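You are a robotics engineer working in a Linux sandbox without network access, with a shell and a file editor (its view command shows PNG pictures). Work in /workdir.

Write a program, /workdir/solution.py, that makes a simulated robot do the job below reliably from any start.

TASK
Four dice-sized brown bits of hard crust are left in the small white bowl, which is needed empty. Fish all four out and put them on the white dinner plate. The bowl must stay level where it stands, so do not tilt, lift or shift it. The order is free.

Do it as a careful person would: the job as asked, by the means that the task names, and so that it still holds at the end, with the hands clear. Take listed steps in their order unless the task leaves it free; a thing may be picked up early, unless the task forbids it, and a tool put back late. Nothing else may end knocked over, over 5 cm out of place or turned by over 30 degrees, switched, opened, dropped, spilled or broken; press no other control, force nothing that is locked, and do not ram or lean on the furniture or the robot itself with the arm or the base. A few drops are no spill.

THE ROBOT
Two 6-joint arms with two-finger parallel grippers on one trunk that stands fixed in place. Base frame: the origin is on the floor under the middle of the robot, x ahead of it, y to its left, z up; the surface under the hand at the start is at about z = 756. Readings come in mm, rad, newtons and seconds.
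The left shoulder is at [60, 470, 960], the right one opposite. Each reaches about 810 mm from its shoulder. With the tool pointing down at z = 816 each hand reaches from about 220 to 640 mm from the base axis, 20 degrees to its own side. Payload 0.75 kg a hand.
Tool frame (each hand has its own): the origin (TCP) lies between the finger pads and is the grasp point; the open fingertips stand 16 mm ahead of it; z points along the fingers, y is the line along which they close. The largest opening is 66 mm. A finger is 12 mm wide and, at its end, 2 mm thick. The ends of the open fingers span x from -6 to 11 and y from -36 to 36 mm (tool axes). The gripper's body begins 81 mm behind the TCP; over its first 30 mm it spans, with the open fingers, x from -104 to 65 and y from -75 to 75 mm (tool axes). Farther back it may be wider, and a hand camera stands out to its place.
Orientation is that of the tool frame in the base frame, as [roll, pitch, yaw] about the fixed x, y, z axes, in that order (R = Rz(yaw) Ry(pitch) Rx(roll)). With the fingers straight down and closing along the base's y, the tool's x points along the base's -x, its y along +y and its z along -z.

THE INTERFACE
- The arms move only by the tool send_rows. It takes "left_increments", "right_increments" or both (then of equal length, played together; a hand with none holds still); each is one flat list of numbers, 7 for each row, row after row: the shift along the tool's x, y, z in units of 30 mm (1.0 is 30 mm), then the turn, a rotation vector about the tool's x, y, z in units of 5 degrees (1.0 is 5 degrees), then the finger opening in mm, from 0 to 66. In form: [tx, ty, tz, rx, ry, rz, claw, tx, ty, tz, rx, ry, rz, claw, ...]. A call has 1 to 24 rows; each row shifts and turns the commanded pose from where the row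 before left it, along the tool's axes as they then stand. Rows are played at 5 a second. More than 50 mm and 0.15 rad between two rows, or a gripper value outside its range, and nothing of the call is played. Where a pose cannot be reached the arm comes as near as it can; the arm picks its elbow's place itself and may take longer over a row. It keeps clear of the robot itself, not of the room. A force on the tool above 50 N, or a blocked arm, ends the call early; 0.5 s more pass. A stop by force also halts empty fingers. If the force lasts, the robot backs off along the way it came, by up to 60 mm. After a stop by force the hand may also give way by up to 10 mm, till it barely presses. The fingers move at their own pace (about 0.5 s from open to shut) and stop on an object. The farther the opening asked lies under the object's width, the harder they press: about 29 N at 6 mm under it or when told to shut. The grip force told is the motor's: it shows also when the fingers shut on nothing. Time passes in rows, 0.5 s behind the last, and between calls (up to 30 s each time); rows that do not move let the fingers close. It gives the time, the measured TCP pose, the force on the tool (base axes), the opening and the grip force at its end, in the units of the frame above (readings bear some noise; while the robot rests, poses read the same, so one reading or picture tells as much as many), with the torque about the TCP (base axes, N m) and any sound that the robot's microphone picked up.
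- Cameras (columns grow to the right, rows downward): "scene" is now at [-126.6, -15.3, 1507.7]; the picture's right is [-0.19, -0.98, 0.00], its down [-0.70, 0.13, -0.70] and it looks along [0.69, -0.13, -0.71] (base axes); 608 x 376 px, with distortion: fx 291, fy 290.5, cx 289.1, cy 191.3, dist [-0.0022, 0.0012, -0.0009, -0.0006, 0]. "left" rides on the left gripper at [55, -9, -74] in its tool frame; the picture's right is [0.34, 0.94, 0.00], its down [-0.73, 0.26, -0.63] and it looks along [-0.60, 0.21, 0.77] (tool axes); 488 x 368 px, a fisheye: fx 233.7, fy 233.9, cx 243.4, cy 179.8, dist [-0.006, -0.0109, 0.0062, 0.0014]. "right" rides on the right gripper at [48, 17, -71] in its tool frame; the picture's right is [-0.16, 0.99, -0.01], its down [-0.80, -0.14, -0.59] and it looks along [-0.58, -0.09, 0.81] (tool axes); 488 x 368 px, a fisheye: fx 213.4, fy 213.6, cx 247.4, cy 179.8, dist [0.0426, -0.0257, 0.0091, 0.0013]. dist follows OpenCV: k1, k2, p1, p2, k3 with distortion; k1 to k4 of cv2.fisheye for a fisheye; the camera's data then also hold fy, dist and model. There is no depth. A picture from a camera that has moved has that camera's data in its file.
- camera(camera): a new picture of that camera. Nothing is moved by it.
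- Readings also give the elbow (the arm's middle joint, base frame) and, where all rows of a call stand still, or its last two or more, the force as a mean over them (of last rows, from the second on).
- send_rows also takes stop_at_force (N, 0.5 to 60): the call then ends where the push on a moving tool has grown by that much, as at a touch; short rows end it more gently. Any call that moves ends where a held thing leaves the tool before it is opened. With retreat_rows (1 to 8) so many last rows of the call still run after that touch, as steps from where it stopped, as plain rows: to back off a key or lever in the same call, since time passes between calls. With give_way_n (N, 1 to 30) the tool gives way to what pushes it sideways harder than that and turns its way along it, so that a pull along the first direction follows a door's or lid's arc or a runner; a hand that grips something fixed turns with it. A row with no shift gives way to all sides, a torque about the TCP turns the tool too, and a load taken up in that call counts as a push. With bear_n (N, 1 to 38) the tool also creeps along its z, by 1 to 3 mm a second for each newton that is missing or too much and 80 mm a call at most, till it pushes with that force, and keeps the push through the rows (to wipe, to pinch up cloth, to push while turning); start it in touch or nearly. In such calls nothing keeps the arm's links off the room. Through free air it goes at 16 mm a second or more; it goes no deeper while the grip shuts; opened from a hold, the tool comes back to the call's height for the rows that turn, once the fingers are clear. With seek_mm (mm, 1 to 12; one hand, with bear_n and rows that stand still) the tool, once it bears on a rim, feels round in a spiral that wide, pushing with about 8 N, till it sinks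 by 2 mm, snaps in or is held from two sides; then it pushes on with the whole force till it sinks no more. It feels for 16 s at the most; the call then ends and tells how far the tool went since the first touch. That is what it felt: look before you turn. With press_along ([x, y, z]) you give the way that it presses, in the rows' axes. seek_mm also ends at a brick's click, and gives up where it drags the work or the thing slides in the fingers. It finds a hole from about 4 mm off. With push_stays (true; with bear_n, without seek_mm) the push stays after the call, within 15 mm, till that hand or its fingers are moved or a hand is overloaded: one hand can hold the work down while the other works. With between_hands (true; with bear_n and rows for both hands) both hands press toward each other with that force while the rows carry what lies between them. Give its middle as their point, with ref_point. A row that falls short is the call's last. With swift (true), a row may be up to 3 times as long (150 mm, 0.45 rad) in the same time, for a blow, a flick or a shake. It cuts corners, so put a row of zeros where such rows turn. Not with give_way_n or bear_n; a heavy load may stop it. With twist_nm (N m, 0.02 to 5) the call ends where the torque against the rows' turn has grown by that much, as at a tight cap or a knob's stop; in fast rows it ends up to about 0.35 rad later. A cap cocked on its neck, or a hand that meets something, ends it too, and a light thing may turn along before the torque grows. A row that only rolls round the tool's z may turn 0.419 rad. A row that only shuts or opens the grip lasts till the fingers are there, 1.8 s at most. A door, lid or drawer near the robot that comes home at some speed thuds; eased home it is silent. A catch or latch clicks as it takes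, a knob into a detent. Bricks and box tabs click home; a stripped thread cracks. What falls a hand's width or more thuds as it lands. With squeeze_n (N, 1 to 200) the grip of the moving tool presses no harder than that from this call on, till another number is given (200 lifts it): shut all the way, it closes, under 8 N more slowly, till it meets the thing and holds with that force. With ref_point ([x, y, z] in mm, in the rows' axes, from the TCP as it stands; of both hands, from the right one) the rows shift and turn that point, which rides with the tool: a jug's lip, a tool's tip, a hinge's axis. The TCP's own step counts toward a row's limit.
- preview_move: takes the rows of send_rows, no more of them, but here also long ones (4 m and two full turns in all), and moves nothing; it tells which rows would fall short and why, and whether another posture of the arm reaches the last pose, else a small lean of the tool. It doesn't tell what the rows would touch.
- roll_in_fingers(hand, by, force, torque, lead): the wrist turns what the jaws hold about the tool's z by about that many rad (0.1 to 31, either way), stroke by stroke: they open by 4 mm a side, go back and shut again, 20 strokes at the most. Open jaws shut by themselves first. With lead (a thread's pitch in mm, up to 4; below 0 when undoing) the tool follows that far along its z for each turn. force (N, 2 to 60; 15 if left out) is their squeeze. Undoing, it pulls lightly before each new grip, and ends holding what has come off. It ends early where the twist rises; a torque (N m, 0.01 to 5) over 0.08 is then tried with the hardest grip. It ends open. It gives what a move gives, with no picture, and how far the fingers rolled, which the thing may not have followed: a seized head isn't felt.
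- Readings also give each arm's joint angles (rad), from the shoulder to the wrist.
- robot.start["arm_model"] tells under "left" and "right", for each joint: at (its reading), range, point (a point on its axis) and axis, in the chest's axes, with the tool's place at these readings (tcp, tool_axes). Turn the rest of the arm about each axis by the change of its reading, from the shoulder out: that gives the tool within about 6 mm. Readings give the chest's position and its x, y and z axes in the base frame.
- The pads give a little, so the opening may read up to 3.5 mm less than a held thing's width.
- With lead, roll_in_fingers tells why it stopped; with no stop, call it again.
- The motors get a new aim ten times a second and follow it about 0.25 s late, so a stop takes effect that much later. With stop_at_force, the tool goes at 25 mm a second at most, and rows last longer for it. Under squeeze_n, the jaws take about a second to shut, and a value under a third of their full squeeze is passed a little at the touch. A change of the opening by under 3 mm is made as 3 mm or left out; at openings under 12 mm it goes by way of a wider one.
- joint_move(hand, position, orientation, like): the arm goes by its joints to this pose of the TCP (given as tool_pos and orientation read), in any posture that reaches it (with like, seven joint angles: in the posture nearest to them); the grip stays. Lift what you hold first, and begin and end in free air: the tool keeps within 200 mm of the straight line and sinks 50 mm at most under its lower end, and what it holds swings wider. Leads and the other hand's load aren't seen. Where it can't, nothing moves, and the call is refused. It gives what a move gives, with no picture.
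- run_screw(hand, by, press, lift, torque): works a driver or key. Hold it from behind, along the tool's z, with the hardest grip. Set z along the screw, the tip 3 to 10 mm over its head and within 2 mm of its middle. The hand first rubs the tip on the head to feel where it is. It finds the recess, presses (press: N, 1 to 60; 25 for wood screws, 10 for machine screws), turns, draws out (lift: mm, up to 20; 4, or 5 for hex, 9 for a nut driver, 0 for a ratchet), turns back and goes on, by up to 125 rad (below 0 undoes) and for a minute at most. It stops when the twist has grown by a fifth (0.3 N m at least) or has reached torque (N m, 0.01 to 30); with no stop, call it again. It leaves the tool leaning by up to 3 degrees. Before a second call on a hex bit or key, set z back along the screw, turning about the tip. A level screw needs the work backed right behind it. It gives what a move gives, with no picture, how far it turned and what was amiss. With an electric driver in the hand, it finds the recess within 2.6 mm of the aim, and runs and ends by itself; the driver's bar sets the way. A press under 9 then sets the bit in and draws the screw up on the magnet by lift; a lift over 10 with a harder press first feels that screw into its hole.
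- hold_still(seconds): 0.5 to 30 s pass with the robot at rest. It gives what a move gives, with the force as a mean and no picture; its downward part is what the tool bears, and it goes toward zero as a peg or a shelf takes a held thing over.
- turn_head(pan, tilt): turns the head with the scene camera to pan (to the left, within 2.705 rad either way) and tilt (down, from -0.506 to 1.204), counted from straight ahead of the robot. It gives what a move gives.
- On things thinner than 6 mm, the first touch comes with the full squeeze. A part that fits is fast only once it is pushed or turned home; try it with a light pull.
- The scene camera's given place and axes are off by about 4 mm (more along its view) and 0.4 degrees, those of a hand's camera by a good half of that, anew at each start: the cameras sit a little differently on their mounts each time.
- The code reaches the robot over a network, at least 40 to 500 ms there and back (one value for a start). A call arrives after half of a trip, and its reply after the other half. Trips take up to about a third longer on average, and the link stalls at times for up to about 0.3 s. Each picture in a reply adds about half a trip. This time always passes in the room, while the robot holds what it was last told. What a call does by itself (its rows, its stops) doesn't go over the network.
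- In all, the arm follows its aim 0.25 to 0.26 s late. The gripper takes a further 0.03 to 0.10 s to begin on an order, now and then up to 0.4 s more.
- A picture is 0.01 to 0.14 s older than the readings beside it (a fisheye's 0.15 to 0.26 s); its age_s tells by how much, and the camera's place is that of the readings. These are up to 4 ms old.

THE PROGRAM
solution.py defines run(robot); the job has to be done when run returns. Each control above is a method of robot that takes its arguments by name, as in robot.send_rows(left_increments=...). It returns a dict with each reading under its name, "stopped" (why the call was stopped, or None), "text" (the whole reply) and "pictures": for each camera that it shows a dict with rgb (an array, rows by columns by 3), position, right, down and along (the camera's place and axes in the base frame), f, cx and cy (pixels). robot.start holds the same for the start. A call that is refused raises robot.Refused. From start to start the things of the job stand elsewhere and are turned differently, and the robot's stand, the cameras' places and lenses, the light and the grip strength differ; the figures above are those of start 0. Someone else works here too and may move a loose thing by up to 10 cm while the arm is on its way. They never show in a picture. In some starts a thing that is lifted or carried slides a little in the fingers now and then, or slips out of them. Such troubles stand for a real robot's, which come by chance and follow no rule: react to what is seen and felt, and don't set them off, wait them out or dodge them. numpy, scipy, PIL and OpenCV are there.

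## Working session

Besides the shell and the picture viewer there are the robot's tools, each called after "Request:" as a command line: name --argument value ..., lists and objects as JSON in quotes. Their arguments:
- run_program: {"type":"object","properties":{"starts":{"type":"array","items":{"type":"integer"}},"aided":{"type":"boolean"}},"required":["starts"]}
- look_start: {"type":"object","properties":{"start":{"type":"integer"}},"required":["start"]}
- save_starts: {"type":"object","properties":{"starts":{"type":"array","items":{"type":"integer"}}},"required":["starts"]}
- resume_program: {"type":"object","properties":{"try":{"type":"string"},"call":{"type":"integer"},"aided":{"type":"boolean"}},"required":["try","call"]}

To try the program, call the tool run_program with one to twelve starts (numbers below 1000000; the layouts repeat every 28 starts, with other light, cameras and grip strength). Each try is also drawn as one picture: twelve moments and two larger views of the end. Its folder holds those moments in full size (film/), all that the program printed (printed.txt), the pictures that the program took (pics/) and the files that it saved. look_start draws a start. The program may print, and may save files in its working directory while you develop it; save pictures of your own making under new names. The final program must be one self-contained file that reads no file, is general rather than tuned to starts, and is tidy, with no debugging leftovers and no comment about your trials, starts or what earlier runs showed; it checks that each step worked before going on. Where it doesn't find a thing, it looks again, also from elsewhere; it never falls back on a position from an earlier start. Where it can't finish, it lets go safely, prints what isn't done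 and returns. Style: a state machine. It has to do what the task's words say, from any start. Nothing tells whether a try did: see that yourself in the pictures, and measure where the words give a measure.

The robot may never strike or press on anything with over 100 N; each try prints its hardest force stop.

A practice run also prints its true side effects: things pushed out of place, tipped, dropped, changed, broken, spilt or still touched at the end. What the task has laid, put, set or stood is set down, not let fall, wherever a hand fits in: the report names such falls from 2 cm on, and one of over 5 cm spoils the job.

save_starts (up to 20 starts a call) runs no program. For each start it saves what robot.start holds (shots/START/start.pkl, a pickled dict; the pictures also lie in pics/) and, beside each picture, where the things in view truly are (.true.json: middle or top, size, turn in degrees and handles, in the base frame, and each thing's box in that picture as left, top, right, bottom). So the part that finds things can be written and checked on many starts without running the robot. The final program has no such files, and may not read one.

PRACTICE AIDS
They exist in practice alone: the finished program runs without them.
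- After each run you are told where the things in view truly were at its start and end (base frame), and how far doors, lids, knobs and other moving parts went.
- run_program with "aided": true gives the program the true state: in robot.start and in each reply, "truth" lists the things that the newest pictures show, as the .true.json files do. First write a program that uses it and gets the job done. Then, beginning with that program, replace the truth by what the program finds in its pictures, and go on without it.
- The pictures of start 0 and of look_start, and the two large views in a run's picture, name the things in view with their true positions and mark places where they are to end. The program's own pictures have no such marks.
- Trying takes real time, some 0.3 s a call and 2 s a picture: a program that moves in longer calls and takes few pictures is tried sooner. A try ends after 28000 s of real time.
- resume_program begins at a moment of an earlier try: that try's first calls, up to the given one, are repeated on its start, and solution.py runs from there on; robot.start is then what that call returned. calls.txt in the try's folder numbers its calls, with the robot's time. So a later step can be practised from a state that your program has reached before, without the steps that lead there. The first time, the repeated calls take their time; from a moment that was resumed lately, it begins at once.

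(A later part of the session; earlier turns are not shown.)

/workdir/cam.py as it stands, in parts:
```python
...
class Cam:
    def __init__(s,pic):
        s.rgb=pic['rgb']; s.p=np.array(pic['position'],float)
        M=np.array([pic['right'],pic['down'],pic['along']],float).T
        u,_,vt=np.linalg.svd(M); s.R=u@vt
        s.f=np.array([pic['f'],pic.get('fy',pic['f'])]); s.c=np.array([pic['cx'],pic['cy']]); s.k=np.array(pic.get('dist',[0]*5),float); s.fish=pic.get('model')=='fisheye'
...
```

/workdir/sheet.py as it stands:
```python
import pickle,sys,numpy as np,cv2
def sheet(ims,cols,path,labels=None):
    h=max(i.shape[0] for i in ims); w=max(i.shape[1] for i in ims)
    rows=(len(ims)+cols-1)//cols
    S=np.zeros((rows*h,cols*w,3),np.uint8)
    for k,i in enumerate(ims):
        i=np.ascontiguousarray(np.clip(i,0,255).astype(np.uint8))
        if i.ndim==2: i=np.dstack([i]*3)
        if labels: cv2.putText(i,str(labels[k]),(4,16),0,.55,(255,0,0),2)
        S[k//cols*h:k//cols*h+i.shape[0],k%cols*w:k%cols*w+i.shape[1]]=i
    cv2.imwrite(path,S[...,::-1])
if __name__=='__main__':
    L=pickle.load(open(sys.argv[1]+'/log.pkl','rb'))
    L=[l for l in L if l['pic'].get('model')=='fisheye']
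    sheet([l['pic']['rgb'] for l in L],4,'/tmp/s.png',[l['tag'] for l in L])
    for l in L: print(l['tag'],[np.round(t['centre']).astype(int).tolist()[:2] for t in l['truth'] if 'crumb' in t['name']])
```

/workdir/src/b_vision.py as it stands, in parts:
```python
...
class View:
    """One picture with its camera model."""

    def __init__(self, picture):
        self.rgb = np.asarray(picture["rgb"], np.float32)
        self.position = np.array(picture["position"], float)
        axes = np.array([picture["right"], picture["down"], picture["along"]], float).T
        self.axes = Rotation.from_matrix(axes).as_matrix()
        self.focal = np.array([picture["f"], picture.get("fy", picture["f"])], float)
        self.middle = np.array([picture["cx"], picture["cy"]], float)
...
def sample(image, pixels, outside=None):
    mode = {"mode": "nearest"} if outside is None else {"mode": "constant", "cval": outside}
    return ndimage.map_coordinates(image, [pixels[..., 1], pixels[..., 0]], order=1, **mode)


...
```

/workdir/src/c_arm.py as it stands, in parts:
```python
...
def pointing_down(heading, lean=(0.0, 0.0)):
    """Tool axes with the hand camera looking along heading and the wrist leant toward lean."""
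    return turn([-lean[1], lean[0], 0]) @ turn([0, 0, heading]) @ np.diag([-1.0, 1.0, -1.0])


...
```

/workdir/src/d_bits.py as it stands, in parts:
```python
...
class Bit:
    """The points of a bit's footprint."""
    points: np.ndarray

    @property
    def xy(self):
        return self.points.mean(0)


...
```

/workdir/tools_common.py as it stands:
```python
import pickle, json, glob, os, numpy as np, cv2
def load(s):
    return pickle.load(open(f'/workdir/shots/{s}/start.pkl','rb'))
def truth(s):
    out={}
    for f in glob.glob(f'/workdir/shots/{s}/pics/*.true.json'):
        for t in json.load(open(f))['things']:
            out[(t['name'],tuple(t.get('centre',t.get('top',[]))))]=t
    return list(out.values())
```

View /tmp/s.png

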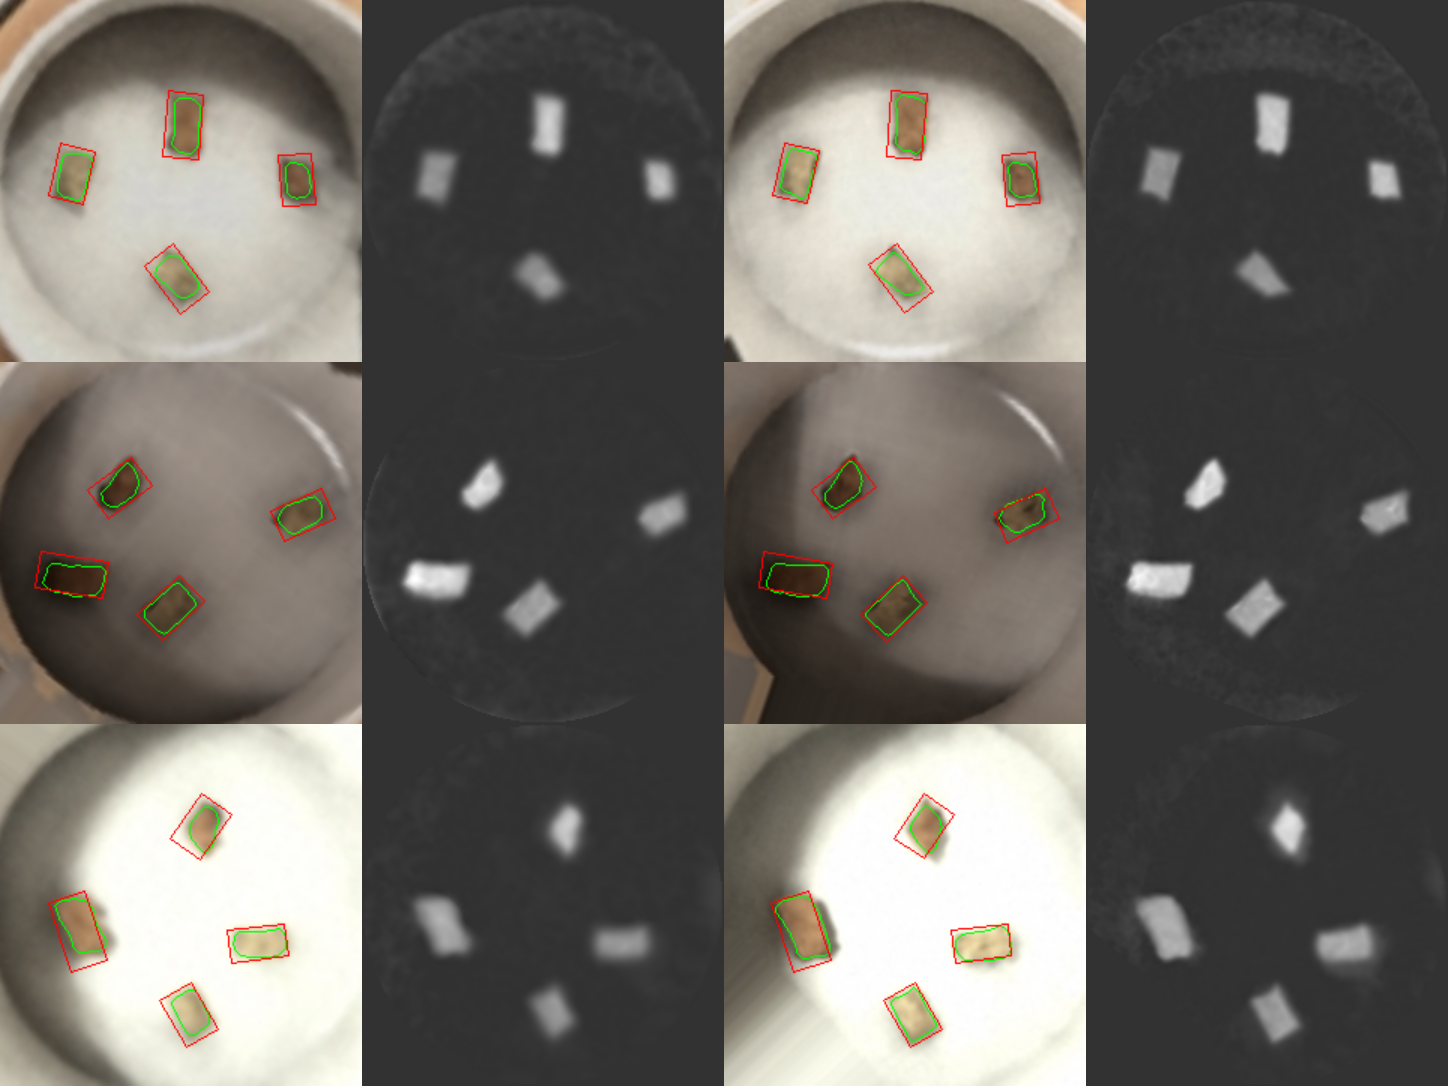

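```bash
cd /workdir && mkdir -p old && cp -r src old/src1 && cp lib.py old/lib1.py && rm src/* && cat > src/a_head.py <<'EOF'
"""Fish four bits of crust out of a small bowl and set them down on a dinner plate.

The scene camera finds the two dishes; the hand camera then measures the bowl and
guides the fingertips to each bit. Floors are found by touch. Lengths are in mm and
angles in rad throughout.
"""
from collections import Counter
from dataclasses import dataclass, replace
from enum import Enum, auto

import cv2
import numpy as np
from scipy import ndimage
from scipy.optimize import least_squares
from scipy.spatial.transform import Rotation

# The robot.
JOINTS = [0, 1, 3, 4, 5, 6]
JITTER = np.array([2.0, 3.0, 5.0, 2.5, 3.5, 3.0]) / 1000
LEAST_ELBOW_BEND = 0.55
MOST_ROLL = 2.8
TIP = np.array([3.0, 0.0, 16.0])
WIDE_OPEN = 66.0
SQUEEZE = 12.0
# Sections of a finger: height over its tip, back edge, front edge, thickness.
FINGER = np.array([(0, -5, 5.5, 1.2), (45, -24, 15.5, 22.2), (52, -27, 22, 25.3), (58, -30, 25, 25.3),
                   (68, -30, 23, 25.3), (90, -30, 20, 25.3)])
# Half the outline of the hand's underside (camera, rail, bracket), from the fingertips in tool axes.
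PALM = np.array([(64, 0, -80), (64, 30, -80), (22, 35, -95), (22, 75, -95), (-35, 75, -95),
                 (-40, 35, -97), (-120, 35, -100), (-120, 0, -100)])

# Rough sizes, which serve only to begin the search.
TABLE = 760.0
BOWL_RADIUS = 69.0
BOWL_SHAPE = 0.86
PLATE_RADIUS = 92.0
PLATE_HEIGHT = 24.0
CHINA = 5.0
BITS = 4
BIT_HEIGHT = 8.0
BIT_AREA = 170.0
# The height allowed for bulky things that stand near the dishes.
TALL = 260.0
DARK = 65
EOF
cat > src/b_geometry.py <<'EOF'


# ---------------------------------------------------------------- geometry

def unit(angle):
    return np.stack([np.cos(angle), np.sin(angle)], -1)


def bearing(vector):
    return np.arctan2(vector[..., 1], vector[..., 0])


def length(vector):
    return np.linalg.norm(vector, axis=-1)


def wrap(angle):
    return (angle + np.pi) % (2 * np.pi) - np.pi


def at_height(xy, z):
    xy = np.asarray(xy, float)
    return np.concatenate([xy, np.broadcast_to(z, xy.shape[:-1])[..., None]], -1)


def grid(centre, half, step):
    axis = np.arange(-half, half + step / 2, step)
    return np.stack(np.meshgrid(axis, axis), -1) + centre


def disc(centre, radius, step):
    points = grid(centre, step * (radius // step), step).reshape(-1, 2)
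    return points[length(points - centre) <= radius]


def turn(vector):
    return Rotation.from_rotvec(vector).as_matrix()


def turn_vector(matrix):
    return Rotation.from_matrix(matrix).as_rotvec()


def leaning(lean):
    """The turn that tips the upright toward lean, by the angle that is its length."""
    return turn(np.cross([0, 0, 1], at_height(lean, 0)))


def pointing_down(heading, lean=(0.0, 0.0)):
    """Tool axes with the hand camera looking along heading and the wrist leant toward lean."""
    return leaning(lean) @ turn(np.multiply.outer(heading, [0, 0, 1])) @ np.diag([-1.0, 1.0, -1.0])


@dataclass
class Pose:
    """Where the middle of the fingertips is, and the tool's axes; or a whole stack of both."""
    tip: np.ndarray
    axes: np.ndarray

    def __getitem__(self, index):
        return Pose(self.tip[index], self.axes[index])

    @property
    def xy(self):
        return self.tip[..., :2]

    @property
    def z(self):
        return self.tip[..., 2]

    @property
    def lean(self):
        up = -self.axes[:, 2]
        return unit(bearing(up)) * np.arctan2(length(up[:2]), up[2])

    @property
    def heading(self):
        return bearing(-leaning(-self.lean) @ self.axes[:, 0])

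    def place(self, points):
        return self.tip[..., None, :] + points @ np.swapaxes(self.axes, -1, -2)

    def at(self, z):
        return Pose(at_height(self.xy, z), self.axes)

    def angle_to(self, other):
        return np.arccos(np.clip(((self.axes * other.axes).sum((-1, -2)) - 1) / 2, -1, 1))

    def toward(self, other, part):
        return Pose(self.tip + part * (other.tip - self.tip),
                    self.axes @ turn(part * turn_vector(self.axes.T @ other.axes)))


def finger_corners(opening, heights):
    """Corners of the fingers' sections in tool axes, by finger and height; the outer two come last."""
    back, front, thick = (np.interp(heights, FINGER[:, 0], column) for column in FINGER.T[1:])
    one = np.stack([np.stack([x, opening / 2 + y, -heights], -1)
                    for y in (0 * thick, thick) for x in (back, front)], 1)
    return np.array([one * [1, -1, 1], one])


def fingertips(opening):
    return finger_corners(opening, np.zeros(1)).reshape(-1, 3)


def hand_points(opening):
    fingers = finger_corners(opening, np.r_[0:36:12, 36:72:5, 75.0])[:, :, 2:].reshape(-1, 3)
    half = np.concatenate([np.linspace(a, b, int(length(b - a) / 15) + 1, endpoint=False)
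                           for a, b in zip(PALM, PALM[1:])])
    return np.concatenate([fingers, half, half * [1, -1, 1]])
EOF
cat > src/c_vision.py <<'EOF'


# ---------------------------------------------------------------- vision

class View:
    """One picture with its camera model."""

    def __init__(self, picture):
        rgb = np.asarray(picture["rgb"], np.float32)
        self.position = np.array(picture["position"], float)
        axes = np.array([picture["right"], picture["down"], picture["along"]], float).T
        self.axes = Rotation.from_matrix(axes).as_matrix()
        self.focal = np.array([picture["f"], picture.get("fy", picture["f"])], float)
        self.middle = np.array([picture["cx"], picture["cy"]], float)
        self.dist = np.array(picture.get("dist", np.zeros(5)), float)
        self.fisheye = picture.get("model") == "fisheye"
        self.colour = np.log(cv2.GaussianBlur(rgb, (0, 0), 0.7) + 8)
        self.pale = self.colour @ np.float32([-0.5, -0.5, 1])
        self.light = rgb.max(2)
        self.hidden = np.float32(cv2.blur(self.light, (5, 5)) < 10)

    def project(self, points):
        x, y, z = np.moveaxis((points - self.position) @ self.axes, -1, 0)
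        k = self.dist
        if self.fisheye:
            off = np.hypot(x, y) + 1e-9
            angle = np.arctan2(off, z)
            scale = angle * np.polyval([k[3], k[2], k[1], k[0], 1], angle ** 2) / off
            flat = [x * scale, y * scale]
        else:
            z = np.maximum(z, np.hypot(x, y) / 3 + 1e-9)
            x, y = x / z, y / z
            r2 = x * x + y * y
            scale = np.polyval([k[4], k[1], k[0], 1], r2)
            flat = [x * scale + 2 * k[2] * x * y + k[3] * (r2 + 2 * x * x),
                    y * scale + 2 * k[3] * x * y + k[2] * (r2 + 2 * y * y)]
        return np.stack(flat, -1) * self.focal + self.middle

    def pixel_size(self, point):
        return length(point - self.position) / self.focal[0]

    def shows(self, pixels):
        return sample(self.hidden, pixels, 1.0) < 0.5


def sample(image, pixels, outside=None):
    mode = {"mode": "nearest"} if outside is None else {"mode": "constant", "cval": outside}
    return ndimage.map_coordinates(image, [pixels[..., 1], pixels[..., 0]], order=1, **mode)


def round_kernel(size):
    return cv2.getStructuringElement(cv2.MORPH_ELLIPSE, (int(size) | 1,) * 2)


def finger_mask(view, pose, opening):
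    mask = np.zeros(view.light.shape, np.uint8)
    for sections in view.project(pose.place(finger_corners(opening, np.linspace(0, 90, 15)))):
        for pair in zip(sections, sections[1:]):
            cv2.fillConvexPoly(mask, cv2.convexHull(np.int32(np.concatenate(pair) * 16)), 1, shift=4)
    return np.float32(mask)


def camera_error(view, pose, opening):
    """How far, in tool axes, a hand camera sits from its given place, and how sure that is."""
    tips = view.project(pose.place(fingertips(opening)))
    (left, top), (right, bottom) = np.int32(tips.min(0)) - 18, np.int32(tips.max(0)) + [18, 4]
    model = finger_mask(view, pose, opening)[top:bottom, left:right]
    light = view.light[top - 18:bottom + 18, left - 18:right + 18]
    dark, bright = np.percentile(light, [15, 80])
    darkness = -np.float32(np.clip((light - dark) / (bright - dark + 1), 0.3, 0.7))
    _, match, _, at = cv2.minMaxLoc(cv2.matchTemplate(darkness, model, cv2.TM_CCOEFF_NORMED))
    shift = view.axes[:, :2] @ (18 - np.array(at)) * view.pixel_size(pose.tip)
    return shift @ pose.axes, match


@dataclass
class Dish:
    """A round white dish; wall is the height of its upright side as a part of the radius."""
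    xy: np.ndarray
    radius: float
    rim: float
    floor: float
    wall: float
    quality: float = 0.0

    def holds(self, xy):
        return length(xy - self.xy) < self.radius

    def clearance(self, points, inside):
        """How far points are from the wall, for a hand that reaches inside or beside it."""
        out, over = length(points[..., :2] - self.xy), points[..., 2] - self.rim
        beside = self.radius - CHINA + 0.04 * np.minimum(over, 0) - out if inside else out - self.radius
        return np.where(over > 0, np.hypot(np.maximum(beside, 0), over), beside)


def outline(view, dish, xy, radius, count):
    """Directions, scales and heights of the dish's outline: its rim, or its foot where the wall shows."""
    out = unit(np.linspace(0, 2 * np.pi, count, endpoint=False))
    beyond = (view.position[:2] - xy) @ out.T - radius
    drop = dish.wall * radius
    foot = beyond * drop > 0.03 * radius * (view.position[2] - dish.rim)
    return out, np.where(foot, 0.97, 1.0), np.where(foot, dish.rim - drop, dish.rim)


def outline_score(view, dish, centres, radius):
    out, scale, z = outline(view, dish, centres, radius, 32)
    inner, outer = (view.project(at_height(centres[:, None] + out * (radius * scale + gap)[..., None], z))
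                    for gap in (-8, 8))
    seen = view.shows(inner) & view.shows(outer)
    white, light = sample(view.pale, inner), sample(view.light, inner)
    edge = white - sample(view.pale, outer) - 0.5 * np.abs(white - np.median(white, axis=1, keepdims=True))
    counts = seen & (light > 0.4 * np.median(view.light[view.light > DARK]))
    return (np.clip(edge / 0.12, -0.3, 1) * counts).sum(1) / np.maximum(seen.sum(1), 14)


def rim_edges(view, dish, reach):
    """Where white ends, on spokes across the outline; also how many spokes are in view."""
    out, scale, z = outline(view, dish, dish.xy, dish.radius, 120)
    pixel = view.pixel_size(at_height(dish.xy, dish.rim))
    radii = dish.radius * scale[:, None] + np.arange(-reach - 3 * pixel, reach + 3 * pixel, pixel / 4)
    pixels = view.project(at_height(dish.xy + out[:, None] * radii[..., None], z[:, None]))
    fall = -16 * ndimage.gaussian_filter1d(sample(view.pale, pixels), 4, axis=1, order=1, mode="nearest")
    best = np.arange(len(out)), np.argmax(fall, axis=1)
    seen = ndimage.minimum_filter1d(view.shows(pixels), 17, axis=1)[best]
    good = seen & (fall[best] > 0.06) & (sample(view.light, pixels[:, 0]) > DARK)
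    return (dish.xy + out * radii[best][:, None])[good], scale[good], seen.sum()


def fit_dish(view, dish, resize):
    pixel = view.pixel_size(at_height(dish.xy, dish.rim))
    for reach in (10, 4):
        points, scale, seen = rim_edges(view, dish, reach)
        if len(points) < 20:
            return replace(dish, quality=0.0)
        fit = least_squares(lambda v: length(points - v[:2]) - (dish.radius + resize * v[2]) * scale,
                            [*dish.xy, 0.0], loss="cauchy", f_scale=pixel)
        on_edge = np.sum(np.abs(fit.fun) < 1.5 + pixel)
        dish = replace(dish, xy=fit.x[:2], radius=dish.radius + resize * fit.x[2], quality=on_edge / max(seen, 60))
    return dish


def find_dish(view, dish, centres, spread=0.0):
    """The best match for the dish round the given centres, its size free by the part spread; or None."""
    radii = np.unique(dish.radius * (1 + spread * np.array([-0.5, 0, 0.5])))
    scores = np.array([outline_score(view, dish, centres, radius) for radius in radii])
    score, size = scores.max(0), scores.argmax(0)
    found, merit = None, 0.0
    for _ in range(4):
        best = np.argmax(score)
        if score[best] < 0.25:
            break
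        fit = fit_dish(view, replace(dish, xy=centres[best], radius=radii[size[best]]), spread > 0)
        if abs(fit.radius / dish.radius - 1) <= spread and fit.quality > 0.45 and fit.quality * score[best] > merit:
            found, merit = fit, fit.quality * score[best]
        score[length(centres - centres[best]) < dish.radius / 2] = 0
    return found


@dataclass
class Bit:
    """The points of a bit's footprint."""
    points: np.ndarray

    @property
    def xy(self):
        return self.points.mean(0)

    @property
    def direction(self):
        return bearing(np.linalg.eigh(np.cov(self.points.T))[1][:, 1])

    def span(self, directions):
        """Its middle and its width along each direction."""
        along = directions @ cv2.convexHull(np.float32(self.points))[:, 0].T
        return (along.max(-1) + along.min(-1)) / 2, np.ptp(along, axis=-1) + 2.5


def split_bits(mask, xy, step):
    """The patches of a mask; one that is too large for a single bit is cut across its length."""
    labels, count = ndimage.label(mask)
    bits = []
    for label in range(1, count + 1):
        patch = Bit(xy[labels == label])
        size = len(patch.points) * step ** 2 / BIT_AREA
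        if 0.25 < size < BITS + 1:
            order = np.argsort(patch.points @ unit(patch.direction))
            bits += [Bit(part) for part in np.array_split(patch.points[order], max(int(size + 0.4), 1))]
    return bits


def find_bits(view, centre, radius, floor):
    """Brown things on white china; a footprint is what the outlines at two heights share."""
    step = 0.5
    xy = grid(centre, radius, step)
    low, high = (view.project(at_height(xy, floor + part * BIT_HEIGHT)) for part in (0.3, 0.7))
    pale = np.maximum(sample(view.pale, low), sample(view.pale, high))
    seen = view.shows(low) & (length(xy - centre) < radius)
    smooth = np.float32(np.where(seen, ndimage.uniform_filter(pale, 5), -9))
    brown = (cv2.morphologyEx(smooth, cv2.MORPH_CLOSE, round_kernel(24 / step)) - pale) * seen
    peak = ndimage.maximum_filter(ndimage.uniform_filter(brown, 9), 17)
    mask = ndimage.binary_fill_holes((brown > 0.5 * peak) & (peak > 0.14))
    return split_bits(ndimage.binary_opening(mask, iterations=3), xy, step)
EOF
cat > src/d_arm.py <<'EOF'


# ---------------------------------------------------------------- the arm

class Interrupted(Exception):
    """A move ended early or could not be made."""


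class Kinematics:
    def __init__(self, start, side):
        model = start["arm_model"][side]
        chest, chest_axes = np.array(start["chest position"]), np.array(start["chest axes"])
        self.zero = np.array(model["at"])[JOINTS]
        self.limits = np.array(model["range"])[JOINTS]
        self.points = np.array(model["point"])[JOINTS] @ chest_axes + chest
        self.directions = np.array(model["axis"])[JOINTS] @ chest_axes
        self.directions /= length(self.directions)[:, None]
        self.axes = Rotation.from_matrix((np.array(model["tool_axes"]) @ chest_axes).T).as_matrix()
        self.tip = np.array(model["tcp"]) @ chest_axes + chest + self.axes @ TIP
        stretched, points, _ = self.chain(np.array([0, 0, LEAST_ELBOW_BEND, 0, 0, 0]))
        self.shoulder = at_height(points[0, :2], points[1, 2])
        self.reach = length(points[4] - self.shoulder)
        self.hand_length = length(stretched.tip - points[4])

    def chain(self, joints):
        rotation, shift, points, directions = np.eye(3), np.zeros(3), [], []
        steps = turn(self.directions * (joints - self.zero)[:, None])
        for point, direction, step in zip(self.points, self.directions, steps):
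            points.append(rotation @ point + shift)
            directions.append(rotation @ direction)
            shift = shift + rotation @ (point - step @ point)
            rotation = rotation @ step
        return Pose(rotation @ self.tip + shift, rotation @ self.axes), np.array(points), np.array(directions)

    def solve(self, goal, joints):
        """Joint angles for a pose, near the given ones; None where it is out of reach."""
        for _ in range(40):
            pose, points, directions = self.chain(joints)
            error = np.r_[goal.tip - pose.tip, turn_vector(goal.axes @ pose.axes.T)]
            jacobian = np.c_[np.cross(directions, pose.tip - points), directions].T
            change = np.linalg.lstsq(jacobian, error, rcond=None)[0]
            size = np.abs(change).max()
            if size < 1e-5:
                return joints
            joints = np.clip(joints + change * min(1, 0.4 / size), *self.limits.T)
        return None

    def outward(self, xy):
        return bearing(xy - self.shoulder[:2])

    def overreach(self, pose):
        return length(pose.tip - self.hand_length * pose.axes[..., 2] - self.shoulder) - self.reach

    def within_reach(self, pose):
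        """The pose with its wrist leant toward the shoulder as far as the arm's length asks."""
        for _ in range(40):
            if self.overreach(pose) <= 0:
                break
            pose = Pose(pose.tip, leaning(-0.025 * unit(self.outward(pose.xy))) @ pose.axes)
        return pose

    def upright(self, xy, z, heading):
        outward = self.outward(xy)
        heading = outward + np.clip(wrap(heading - outward), -MOST_ROLL, MOST_ROLL)
        return self.within_reach(Pose(at_height(xy, z), pointing_down(heading)))

    def roll(self, pose):
        return wrap(pose.heading - self.outward(pose.xy))

    def line(self, start, goal, parts):
        """Poses on the straight way, turning the way round that keeps the wrist off its stop."""
        first, last = (np.r_[pose.tip, self.roll(pose), pose.lean] for pose in (start, goal))
        way = first + np.outer(parts, last - first)
        return Pose(way[:, :3], pointing_down(self.outward(way[:, :2]) + way[:, 3], way[:, 4:]))


class Friction:
    """Where the joints come to rest: at aim + lag turning forward, at aim + lag + play turning back.

    Both figures are refined from the readings by a small Kalman filter for each joint.
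    """

    def __init__(self, model):
        self.model = model
        self.figures = np.array([[-3.3, 6.6], [-6, 43], [-11, 17], [-3, 6], [-3, 12], [-2.5, 5]]) / 1000
        spread = np.array([[3, 2], [6, 8], [7, 5], [3, 2], [4, 3], [3, 2]]) / 1000
        self.doubt = np.array([np.diag(row ** 2) for row in spread])

    def weights(self, joints, direction):
        wrist = self.model.chain(joints)[1][4]
        load = np.ones(6)
        load[1] = 0.15 + 0.85 * length(wrist[:2] - self.model.shoulder[:2]) / 520
        return np.c_[np.ones(6), load * (1 - direction) / 2]

    def lag(self, joints, direction):
        return (self.weights(joints, direction) * self.figures).sum(1)

    def learn(self, joints, direction, surprise):
        weights = self.weights(joints, direction)
        for i in np.flatnonzero(direction):
            self.doubt[i] += np.diag([0.4 * JITTER[i], 0.2 * JITTER[i]]) ** 2
            link = self.doubt[i] @ weights[i]
            variance = weights[i] @ link + JITTER[i] ** 2
            limit = 3 * np.sqrt(variance)
            self.figures[i] += link / variance * np.clip(surprise[i], -limit, limit)
            self.doubt[i] -= np.outer(link, link) / variance


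@dataclass
class Shot:
    """A hand camera's picture with the readings that go with it."""
    picture: dict
    reading: Pose
    opening: float


class Arm:
    """One arm with its gripper and camera, corrected for friction and for the tilt that its motors miss."""

    def __init__(self, robot, side):
        self.robot, self.side = robot, side
        self.model = Kinematics(robot.start, side)
        self.friction = Friction(self.model)
        self.reading, self.joints, self.opening = self.read(robot.start)
        self.aim = self.joints.copy()
        self.aim_lost = np.zeros(6, bool)
        self.claw = WIDE_OPEN
        self.tilt = np.zeros(2)
        self.camera_shift, self.camera_match = np.zeros(3), 0.8

    def read(self, reply):
        axes = Rotation.from_euler("xyz", reply[f"{self.side}_orientation"]).as_matrix()
        pose = Pose(np.array(reply[f"{self.side}_tool_pos"]) + axes @ TIP, axes)
        joints = np.array(reply[f"{self.side}_joint angles"])[JOINTS]
        exact = self.model.solve(pose, joints)
        return pose, joints if exact is None else exact, reply[f"{self.side}_opening"]

    def tilt_axes(self, xy):
        return unit(self.model.outward(xy) + np.array([0, np.pi / 2]))

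    def unseen_turn(self, xy):
        return leaning(self.tilt @ self.tilt_axes(xy))

    @property
    def pose(self):
        return Pose(self.reading.tip, self.unseen_turn(self.reading.xy) @ self.reading.axes)

    @property
    def holding(self):
        return self.claw == 0 and self.opening > 3

    def shoot(self):
        shot = Shot(self.robot.camera(camera=self.side)["pictures"][self.side], self.reading, self.opening)
        if self.opening < WIDE_OPEN / 2 and not self.holding:
            shift, match = camera_error(View(shot.picture), shot.reading, shot.opening)
            if match > self.camera_match:
                self.camera_shift, self.camera_match = shift, match
        return shot

    def develop(self, shot):
        view, pose = View(shot.picture), shot.reading
        view.position += pose.axes @ self.camera_shift
        view.hidden = cv2.dilate(np.maximum(view.hidden, finger_mask(view, pose, shot.opening)), round_kernel(3))
        unseen = self.unseen_turn(pose.xy)
        view.position, view.axes = pose.tip + unseen @ (view.position - pose.tip), unseen @ view.axes
        return view

    def look(self):
        return self.develop(self.shoot())

    def play(self, aims, rest=0, **options):
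        rows, last = [], self.model.chain(self.aim)[0]
        for aim in aims:
            first, goal = last, self.model.chain(aim)[0]
            parts = int(max(length(goal.tip - first.tip) / 45, first.angle_to(goal) / 0.145)) + 1
            for part in range(1, parts + 1):
                pose = first.toward(goal, part / parts)
                shift = last.axes.T @ (pose.tip - last.tip - (pose.axes - last.axes) @ TIP)
                rows.append([*shift / 30, *np.degrees(turn_vector(last.axes.T @ pose.axes)) / 5, self.claw])
                last = pose
            self.aim = aim.copy()
        rows += [[0] * 6 + [self.claw]] * rest
        for first in range(0, len(rows), 24):
            numbers = [float(value) for row in rows[first:first + 24] for value in row]
            try:
                reply = self.robot.send_rows(**{f"{self.side}_increments": numbers}, **options)
                self.reading, self.joints, self.opening = self.read(reply)
                trouble = reply["stopped"] or next((key for key in reply if "out of reach" in key), None)
            except self.robot.Refused as refusal:
                trouble = f"refused: {refusal}"
            if trouble:
                self.aim, self.aim_lost[:] = self.joints.copy(), True
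                raise Interrupted(trouble)

    def follow(self, path, rest, free):
        """Runs through a list of joint angles; free says that nothing can be touched on the way."""
        direction, turned_at, lag, aims = np.zeros(6), self.joints, self.joints - self.aim, []
        for joints in path:
            moves = np.abs(joints - turned_at) > 0.4 * JITTER
            direction = np.where(moves, np.sign(joints - turned_at), direction)
            turned_at = np.where(moves, joints, turned_at)
            lag = np.where(direction != 0, self.friction.lag(joints, direction), lag)
            aims.append(joints - lag)
        self.play(aims, rest)
        if free:
            surprise = self.joints - self.aim - self.friction.lag(self.joints, direction)
            found = self.aim_lost & (direction != 0)
            self.aim[found] += surprise[found]
            self.aim_lost &= ~found
            self.friction.learn(self.joints, direction * ~found, surprise)

    def move(self, goal, speed=120.0, rest=0, free=True):
        start, joints, path = self.pose, self.joints, []
        angle = np.hypot(self.model.roll(goal) - self.model.roll(start), 2 * length(goal.lean - start.lean))
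        count = int(5 * max(length(goal.tip - start.tip) / speed, angle / 0.6)) + 1
        for pose in self.model.line(start, goal, (1 - np.cos(np.pi * np.arange(1, count + 1) / count)) / 2):
            joints = self.model.solve(Pose(pose.tip, self.unseen_turn(pose.xy).T @ pose.axes), joints)
            if joints is None:
                raise Interrupted("out of reach")
            path.append(joints)
        self.follow(path, rest, free)

    def rise(self, z, speed=120.0):
        if self.pose.z < z - 5:
            self.move(self.model.within_reach(self.pose.at(z)), speed)

    def grip(self, opening, rest=1):
        self.claw = float(min(opening, WIDE_OPEN))
        self.play([], rest, squeeze_n=SQUEEZE)

    def touch_down(self, lowest):
        """Goes on down in small steps till the hand stops following, and eases off; False if it never does."""
        start, first_aim, first_joints = self.reading, self.aim, self.joints

        def aim_at(z):
            joints = self.model.solve(start.at(z), first_joints)
            if joints is None:
                raise Interrupted("out of reach")
            self.play([first_aim + joints - first_joints], rest=1)
            return self.reading.z - z

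        behind = [0.0]
        for z in np.arange(start.z - 2, lowest - 4, -2):
            behind.append(aim_at(z))
            if behind[-1] - min(behind[-4:]) > 2.8:
                aim_at(self.reading.z + 6)
                return True
        return False
EOF
cat > src/e_plan.py <<'EOF'


# ---------------------------------------------------------------- planning

def shortfall(value, wanted, scale):
    return (np.maximum(wanted - value, 0) / scale) ** 2


class Clutter:
    """Bulky things near the dishes that stay dark in all pictures. They are taken to be tall."""
    HALF, STEP = 420.0, 6.0

    def __init__(self, views, dishes, table):
        self.centre, self.top = np.mean([dish.xy for dish in dishes], axis=0), table + TALL
        xy = grid(self.centre, self.HALF, self.STEP)
        light = np.max([sample(view.light, view.project(at_height(xy, table)), 255) for view in views], axis=0)
        dark = (light < 0.5 * np.percentile(light, 70)) & ~np.any([dish.holds(xy) for dish in dishes], axis=0)
        bulky = np.pad(ndimage.binary_opening(dark, round_kernel(5))[1:-1, 1:-1], 1, constant_values=True)
        self.distance = ndimage.distance_transform_edt(~bulky) * self.STEP

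    def clearance(self, points):
        beside = sample(self.distance, (points[..., :2] - self.centre + self.HALF) / self.STEP)
        return np.where(points[..., 2] > self.top, np.inf, beside).min(-1)


@dataclass
class Grasp:
    """A way to take a bit: the pose with a fingertip on the floor, and the opening to come down with."""
    bit: Bit
    pose: Pose
    opening: float
    cost: float


class Planner:
    """Chooses poses in which the whole hand keeps clear of the dishes and the clutter."""

    def __init__(self, arm, bowl, plate, clutter):
        self.arm, self.bowl, self.plate, self.clutter = arm, bowl, plate, clutter

    def room(self, poses, opening):
        points = poses.place(hand_points(opening))
        return np.min([dish.clearance(points, dish.holds(poses.xy[0])).min(-1)
                       for dish in (self.bowl, self.plate)], axis=0)

    def pose_cost(self, poses, headings, opening):
        model = self.arm.model
        room = self.room(poses, opening)
        roll = wrap(headings - model.outward(poses.xy))
        cost = (shortfall(room, 8, 2.0) + shortfall(self.clutter.clearance(poses.place(np.r_[PALM, PALM * [1, -1, 1]])), 80, 16)
                + 0.25 * np.abs(roll - model.roll(self.arm.pose)))
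        possible = (room > 1) & (np.abs(roll) < MOST_ROLL) & (model.overreach(poses) < 1)
        return np.where(possible, cost, np.inf)

    def grasp(self, bit, others, floor, stay=False):
        """The best way to take the bit, or None; stay asks for one near the hand's present turn."""
        leans = disc(np.zeros(2), 0.52, 0.06)
        leans = leans[np.abs(leans[:, 1]) < 0.31]
        lean_cost = (leans[:, 0] / 0.28) ** 2 + (leans[:, 1] / 0.15) ** 2
        near = np.concatenate([other.points[::7] for other in others] + [[bit.xy + 99]])
        best = None
        for heading in self.arm.pose.heading + np.radians(np.arange(-15, 16, 5) if stay else np.arange(0, 360, 10)):
            frame = unit(heading + np.array([0, np.pi / 2]))
            middle, size = bit.span(frame)
            askew = abs(wrap(2 * (heading - bit.direction))) / 2
            hold_cost = min((askew / 0.28) ** 2, 1.5 + ((np.pi / 2 - askew) / 0.28) ** 2)
            axes = pointing_down(heading, leans @ frame)
            for spare, shift in [(spare, shift) for spare in (16, 11, 8) for shift in (0, -0.18, 0.18)]:
                xy, opening = (middle + [shift * size[0], 0]) @ frame, size[1] + spare
                gap = np.max(np.abs((near - xy) @ frame.T) - [8, opening / 2 + 4], axis=1).min()
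                cost = lean_cost + hold_cost + shortfall(spare, 16, 5) + shortfall(gap, 4, 2) + 3 * abs(shift)
                worth = cost < (best.cost if best else np.inf)
                if worth.any():
                    dip = (fingertips(opening) @ axes[worth, 2].T).min(0)
                    poses = Pose(at_height(np.tile(xy, (len(dip), 1)), floor - dip), axes[worth])
                    cost = cost[worth] + self.pose_cost(poses, heading, opening)
                    cost[self.arm.model.overreach(poses.at(self.bowl.rim + 25)) > 8] = np.inf
                    if cost.min() < (best.cost if best else np.inf):
                        best = Grasp(bit, poses[np.argmin(cost)], opening, cost.min())
        return best

    def best_grasp(self, bits, floor):
        grasps = [self.grasp(bit, [other for other in bits if other is not bit], floor) for bit in bits]
        return min(filter(None, grasps), key=lambda grasp: grasp.cost, default=None)

    def placing(self, taken):
        """A pose on the flat of the plate, away from the places that are taken; or None."""
        model, plate = self.arm.model, self.plate
        headings = self.arm.pose.heading + np.radians(np.arange(0, 360, 10))
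        best, least = None, np.inf
        for xy in disc(plate.xy, 0.34 * plate.radius, 6.0):
            lean = model.upright(xy, plate.floor + 25, 0.0).lean
            poses = Pose(np.tile(at_height(xy, plate.floor), (len(headings), 1)), pointing_down(headings, lean))
            cost = (self.pose_cost(poses, headings, self.arm.opening) + (length(lean) / 0.3) ** 2
                    + ((length(xy - plate.xy) - 24) / 12) ** 2
                    + sum(shortfall(length(xy - other), 36, 4) for other in taken))
            if cost.min() < least:
                best, least = poses[np.argmin(cost)], cost.min()
        return best
EOF
cat > lib.py <<'EOF'
import sys,pickle,glob,time
from sheet import sheet
from cam import dots,Cam
from tools_common import load,truth
exec(''.join(open(f).read() for f in sorted(glob.glob('/workdir/src/*.py'))))
np.set_printoptions(suppress=True,linewidth=200,precision=1)
def log(run): return pickle.load(open(f'/workdir/runs/{run}/log.pkl','rb'))
def tr(T,name): return [t for t in T if name in t['name']]
class FakeRobot:
    def __init__(s,st): s.start=st
def true_dishes(T):
    tb=tr(T,'small bowl')[0]; tp=tr(T,'dinner plate')[0]; z=tb['foot_top_z']
    return Dish(np.array(tb['centre'][:2]),tb['size'][0]/2,z[1],z[0]+4,.8),Dish(np.array(tp['centre'][:2]),tp['size'][0]/2,z[0]+24,z[0]+5,0)
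def true_bit(t):
    g=grid([0,0],15,.5).reshape(-1,2); g=g[(abs(g[:,0])<t['size'][0]/2-1.2)&(abs(g[:,1])<t['size'][1]/2-1.2)]
    return Bit(g@unit(np.radians(t['yaw'])+np.array([0,np.pi/2]))+t['centre'][:2])
EOF
cat > t_plan.py <<'EOF'
from lib import *
class NoC:
    def clearance(s,p): return np.full(p.shape[:-2],200.)
for s in range(28):
    st=load(s); T=truth(s)
    if not tr(T,'small bowl') or not tr(T,'dinner plate'): continue
    bowl,plate=true_dishes(T); a=min((Arm(FakeRobot(st),h) for h in('left','right')),key=lambda a:length(a.model.shoulder[:2]-plate.xy))
    P=Planner(a,bowl,plate,NoC()); B=[true_bit(t) for t in tr(T,'crumb')]; t0=time.time(); out=[]
    for b in B:
        g=P.grasp(b,[o for o in B if o is not b],bowl.floor)
        if g is None: out.append('r%2.0f NONE'%length(b.xy-bowl.xy)); continue
        p=g.pose; l=np.degrees(unit(p.heading+np.array([0,np.pi/2]))@p.lean)
        out.append('r%2.0f a%2.0f l%3.0f,%3.0f o%2.0f c%3.1f $%4.1f'%(length(b.xy-bowl.xy),np.degrees(abs(wrap(2*(p.heading-b.direction)))/2),*l,g.opening,min(9.9,P.room(Pose(p.tip[None],p.axes[None]),g.opening)[0]),g.cost))
    print('%2d R%.0f'%(s,bowl.radius),' | '.join(out),'%.1fs'%(time.time()-t0))
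print(a.model.shoulder,a.model.reach,a.model.hand_length,len(hand_points(20)))
EOF
python3 t_plan.py
```

```text
 0 R72 r27 a 2 l -0, 10 o27 c6.8 $ 2.1 | r23 a 2 l -7, -0 o19 c7.8 $ 3.4 | r30 a 2 l 14,  7 o28 c7.0 $ 1.7 | r25 a 1 l 10,  7 o28 c8.3 $ 1.4 0.2s
 1 R67 r33 a 7 l 14, 10 o30 c7.4 $ 3.1 | r18 a 5 l  7,  0 o29 c9.6 $ 0.6 | r36 a87 l 17, -3 o34 c5.7 $ 4.7 0.4s
 2 R66 r39 a10 l 14, 17 o30 c7.0 $ 6.0 | r22 a 3 l 10,  3 o28 c8.1 $ 1.1 | r34 a90 l 17,  3 o32 c7.1 $ 4.7 | r30 a 4 l 14, -3 o29 c7.6 $ 1.5 0.7s
 3 R70 r27 a 3 l -0, 14 o28 c9.2 $ 2.6 | r42 a 4 l-21, -3 o28 c5.4 $ 4.2 | r38 a 1 l 14,-10 o28 c8.8 $ 2.9 | r22 a 7 l 10, -3 o29 c7.9 $ 0.8 0.6s
 4 R74 r27 a 4 l-10,  3 o29 c8.4 $ 0.9 | r29 a 3 l-14, -7 o27 c8.0 $ 1.5 | r35 a88 l 14,  3 o40 c6.4 $ 3.7 | r37 a10 l-17, -7 o30 c7.9 $ 2.5 0.4s
 5 R68 r21 a 3 l -7,  7 o27 c7.5 $ 1.0 | r37 a 5 l 14, -7 o29 c6.8 $ 2.7 | r35 a 1 l 10, 14 o24 c6.9 $ 4.3 | r37 a89 l 17,  3 o34 c5.4 $ 5.2 0.8s
 6 R70 r38 a 8 l 10,-17 o30 c6.8 $ 6.2 | r22 a 2 l -0,-10 o28 c8.6 $ 1.7 | r19 a 0 l -7,  3 o27 c8.0 $ 0.7 | r25 a 6 l 14,  3 o30 c7.9 $ 1.4 0.5s
 7 R66 r20 a 1 l-10, -3 o22 c7.1 $ 2.1 | r19 a 1 l  7, -3 o28 c9.4 $ 0.6 | r21 a 6 l  7, -3 o25 c8.3 $ 2.1 | r34 a 6 l 14, 10 o29 c7.6 $ 3.1 0.4s
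 8 R68 r33 a 1 l 14, 10 o28 c7.7 $ 2.7 | r27 a 3 l-10,-10 o28 c6.1 $ 2.8 | r20 a 2 l  7, -3 o29 c9.2 $ 0.8 | r34 a84 l 14,  7 o35 c6.9 $ 4.0 0.6s
 9 R67 r33 a 2 l 14, -7 o29 c6.7 $ 2.2 | r28 a86 l 14, -3 o34 c7.2 $ 2.8 0.3s
10 R68 r17 a 2 l  7,  3 o27 c7.5 $ 0.8 | r26 a 6 l 10, -7 o28 c7.8 $ 1.5 | r37 a 3 l 14, 14 o22 c6.4 $ 5.0 | r36 a 7 l 14, 10 o30 c7.2 $ 3.3 0.6s
11 R68 r22 a 2 l-10,  7 o27 c8.1 $ 1.1 | r32 a 7 l 14,-10 o29 c7.2 $ 3.0 | r38 a18 l 14,-14 o28 c7.3 $ 6.7 | r39 a 3 l 14, 10 o28 c6.9 $ 3.3 0.8s
12 R70 r24 a 0 l-10,  7 o27 c6.9 $ 1.5 | r23 a 2 l-10,  7 o29 c8.3 $ 1.3 | r37 a 4 l 14, -3 o29 c7.0 $ 1.8 | r37 a 3 l 14,  7 o28 c7.4 $ 2.6 0.3s
14 R68 r39 a 7 l 14, 10 o29 c6.8 $ 3.9 | r36 a 0 l 14,-10 o28 c7.7 $ 2.5 | r35 a 1 l 14, -7 o29 c7.0 $ 2.0 | r22 a 5 l  7,  7 o29 c6.9 $ 1.5 0.6s
15 R65 r39 a12 l 14, 17 o25 c6.5 $ 8.0 | r33 a88 l 17,  3 o31 c7.6 $ 4.9 | r20 a 4 l 10,  0 o30 c7.7 $ 0.9 | r32 a89 l 17, -7 o35 c7.0 $ 4.1 1.1s
16 R68 r37 a 8 l-14,-10 o23 c5.6 $ 5.5 | r38 a13 l 14, 10 o30 c6.6 $ 4.5 | r35 a11 l 14, -7 o32 c7.7 $ 2.8 | r25 a 2 l 10, -7 o27 c9.0 $ 1.2 0.8s
17 R68 r33 a 6 l  3, 17 o28 c7.2 $ 4.6 | r24 a 3 l -0,-10 o28 c7.0 $ 1.9 | r42 a13 l 14,-17 o33 c5.2 $ 8.3 | r32 a87 l 14, -7 o33 c7.1 $ 3.2 0.9s
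18 R68 r31 a89 l 14, -3 o33 c6.8 $ 3.5 | r28 a 5 l  7,-10 o28 c6.9 $ 2.2 | r37 a 6 l 10, 14 o30 c7.3 $ 4.1 | r17 a 2 l  3,  3 o27 c8.6 $ 0.4 0.5s
19 R68 r18 a 2 l  3, -3 o27 c7.9 $ 0.8 | r35 a 8 l 14, 14 o30 c6.8 $ 4.6 | r24 a 2 l 10,  7 o29 c7.6 $ 1.3 | r19 a 4 l  3,  3 o29 c7.9 $ 1.1 0.3s
20 R66 r25 a 6 l-14, -7 o28 c8.2 $ 1.7 | r31 a 8 l 14, -3 o31 c7.2 $ 2.3 | r32 a 0 l 14, -7 o29 c7.1 $ 1.9 | r40 a 5 l 17,  3 o24 c6.7 $ 3.5 0.9s
21 R66 r30 a 7 l 10,-14 o30 c7.3 $ 3.9 | r40 a 6 l 14,-14 o24 c7.3 $ 5.5 | r31 a88 l 17,  3 o37 c6.5 $ 3.7 | r29 a 5 l 14, -7 o30 c8.3 $ 1.6 0.8s
22 R68 r33 a 1 l 10,-14 o27 c7.4 $ 3.6 | r21 a 2 l  7, -3 o27 c9.0 $ 0.6 | r32 a 7 l 14,  7 o31 c8.3 $ 1.8 | r31 a86 l 14, -7 o35 c7.2 $ 3.2 0.4s
23 R74 r25 a 3 l -3,-10 o28 c7.7 $ 1.8 | r21 a 1 l-10, -3 o29 c8.6 $ 0.8 | r19 a 4 l -7,  3 o29 c8.7 $ 0.6 | r36 a86 l 14,  0 o34 c7.7 $ 2.9 0.3s
24 R72 r35 a 5 l-17,-10 o30 c8.3 $ 2.7 | r30 a 3 l  3,-14 o28 c8.3 $ 2.8 | r34 a 1 l 14,  0 o28 c7.5 $ 1.3 | r18 a 4 l  3,  0 o29 c7.9 $ 0.1 0.5s
25 R74 r17 a 1 l  0,  0 o28 c7.8 $ 1.4 | r25 a 1 l-10,  7 o27 c8.7 $ 1.2 | r35 a 0 l 10,-10 o29 c7.2 $ 2.3 | r29 a 8 l-10,-10 o30 c8.3 $ 2.1 0.2s
26 R74 r38 a 9 l-17, 10 o30 c7.8 $ 2.9 | r17 a 1 l  0,  0 o27 c7.6 $ 0.5 | r34 a 1 l 14,  3 o28 c8.0 $ 1.1 | r23 a 1 l  3, -3 o27 c7.9 $ 0.2 0.3s
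27 R73 r39 a88 l-21, -0 o34 c7.6 $ 3.9 | r17 a 5 l  0,  0 o29 c9.1 $ 0.4 | r29 a 2 l-10,  7 o27 c7.7 $ 1.2 | r31 a 3 l 10,  0 o29 c8.1 $ 0.6 0.3s
[ 60.  469.8 960. ] 596.3962319310887 215.83843563200642 98
```

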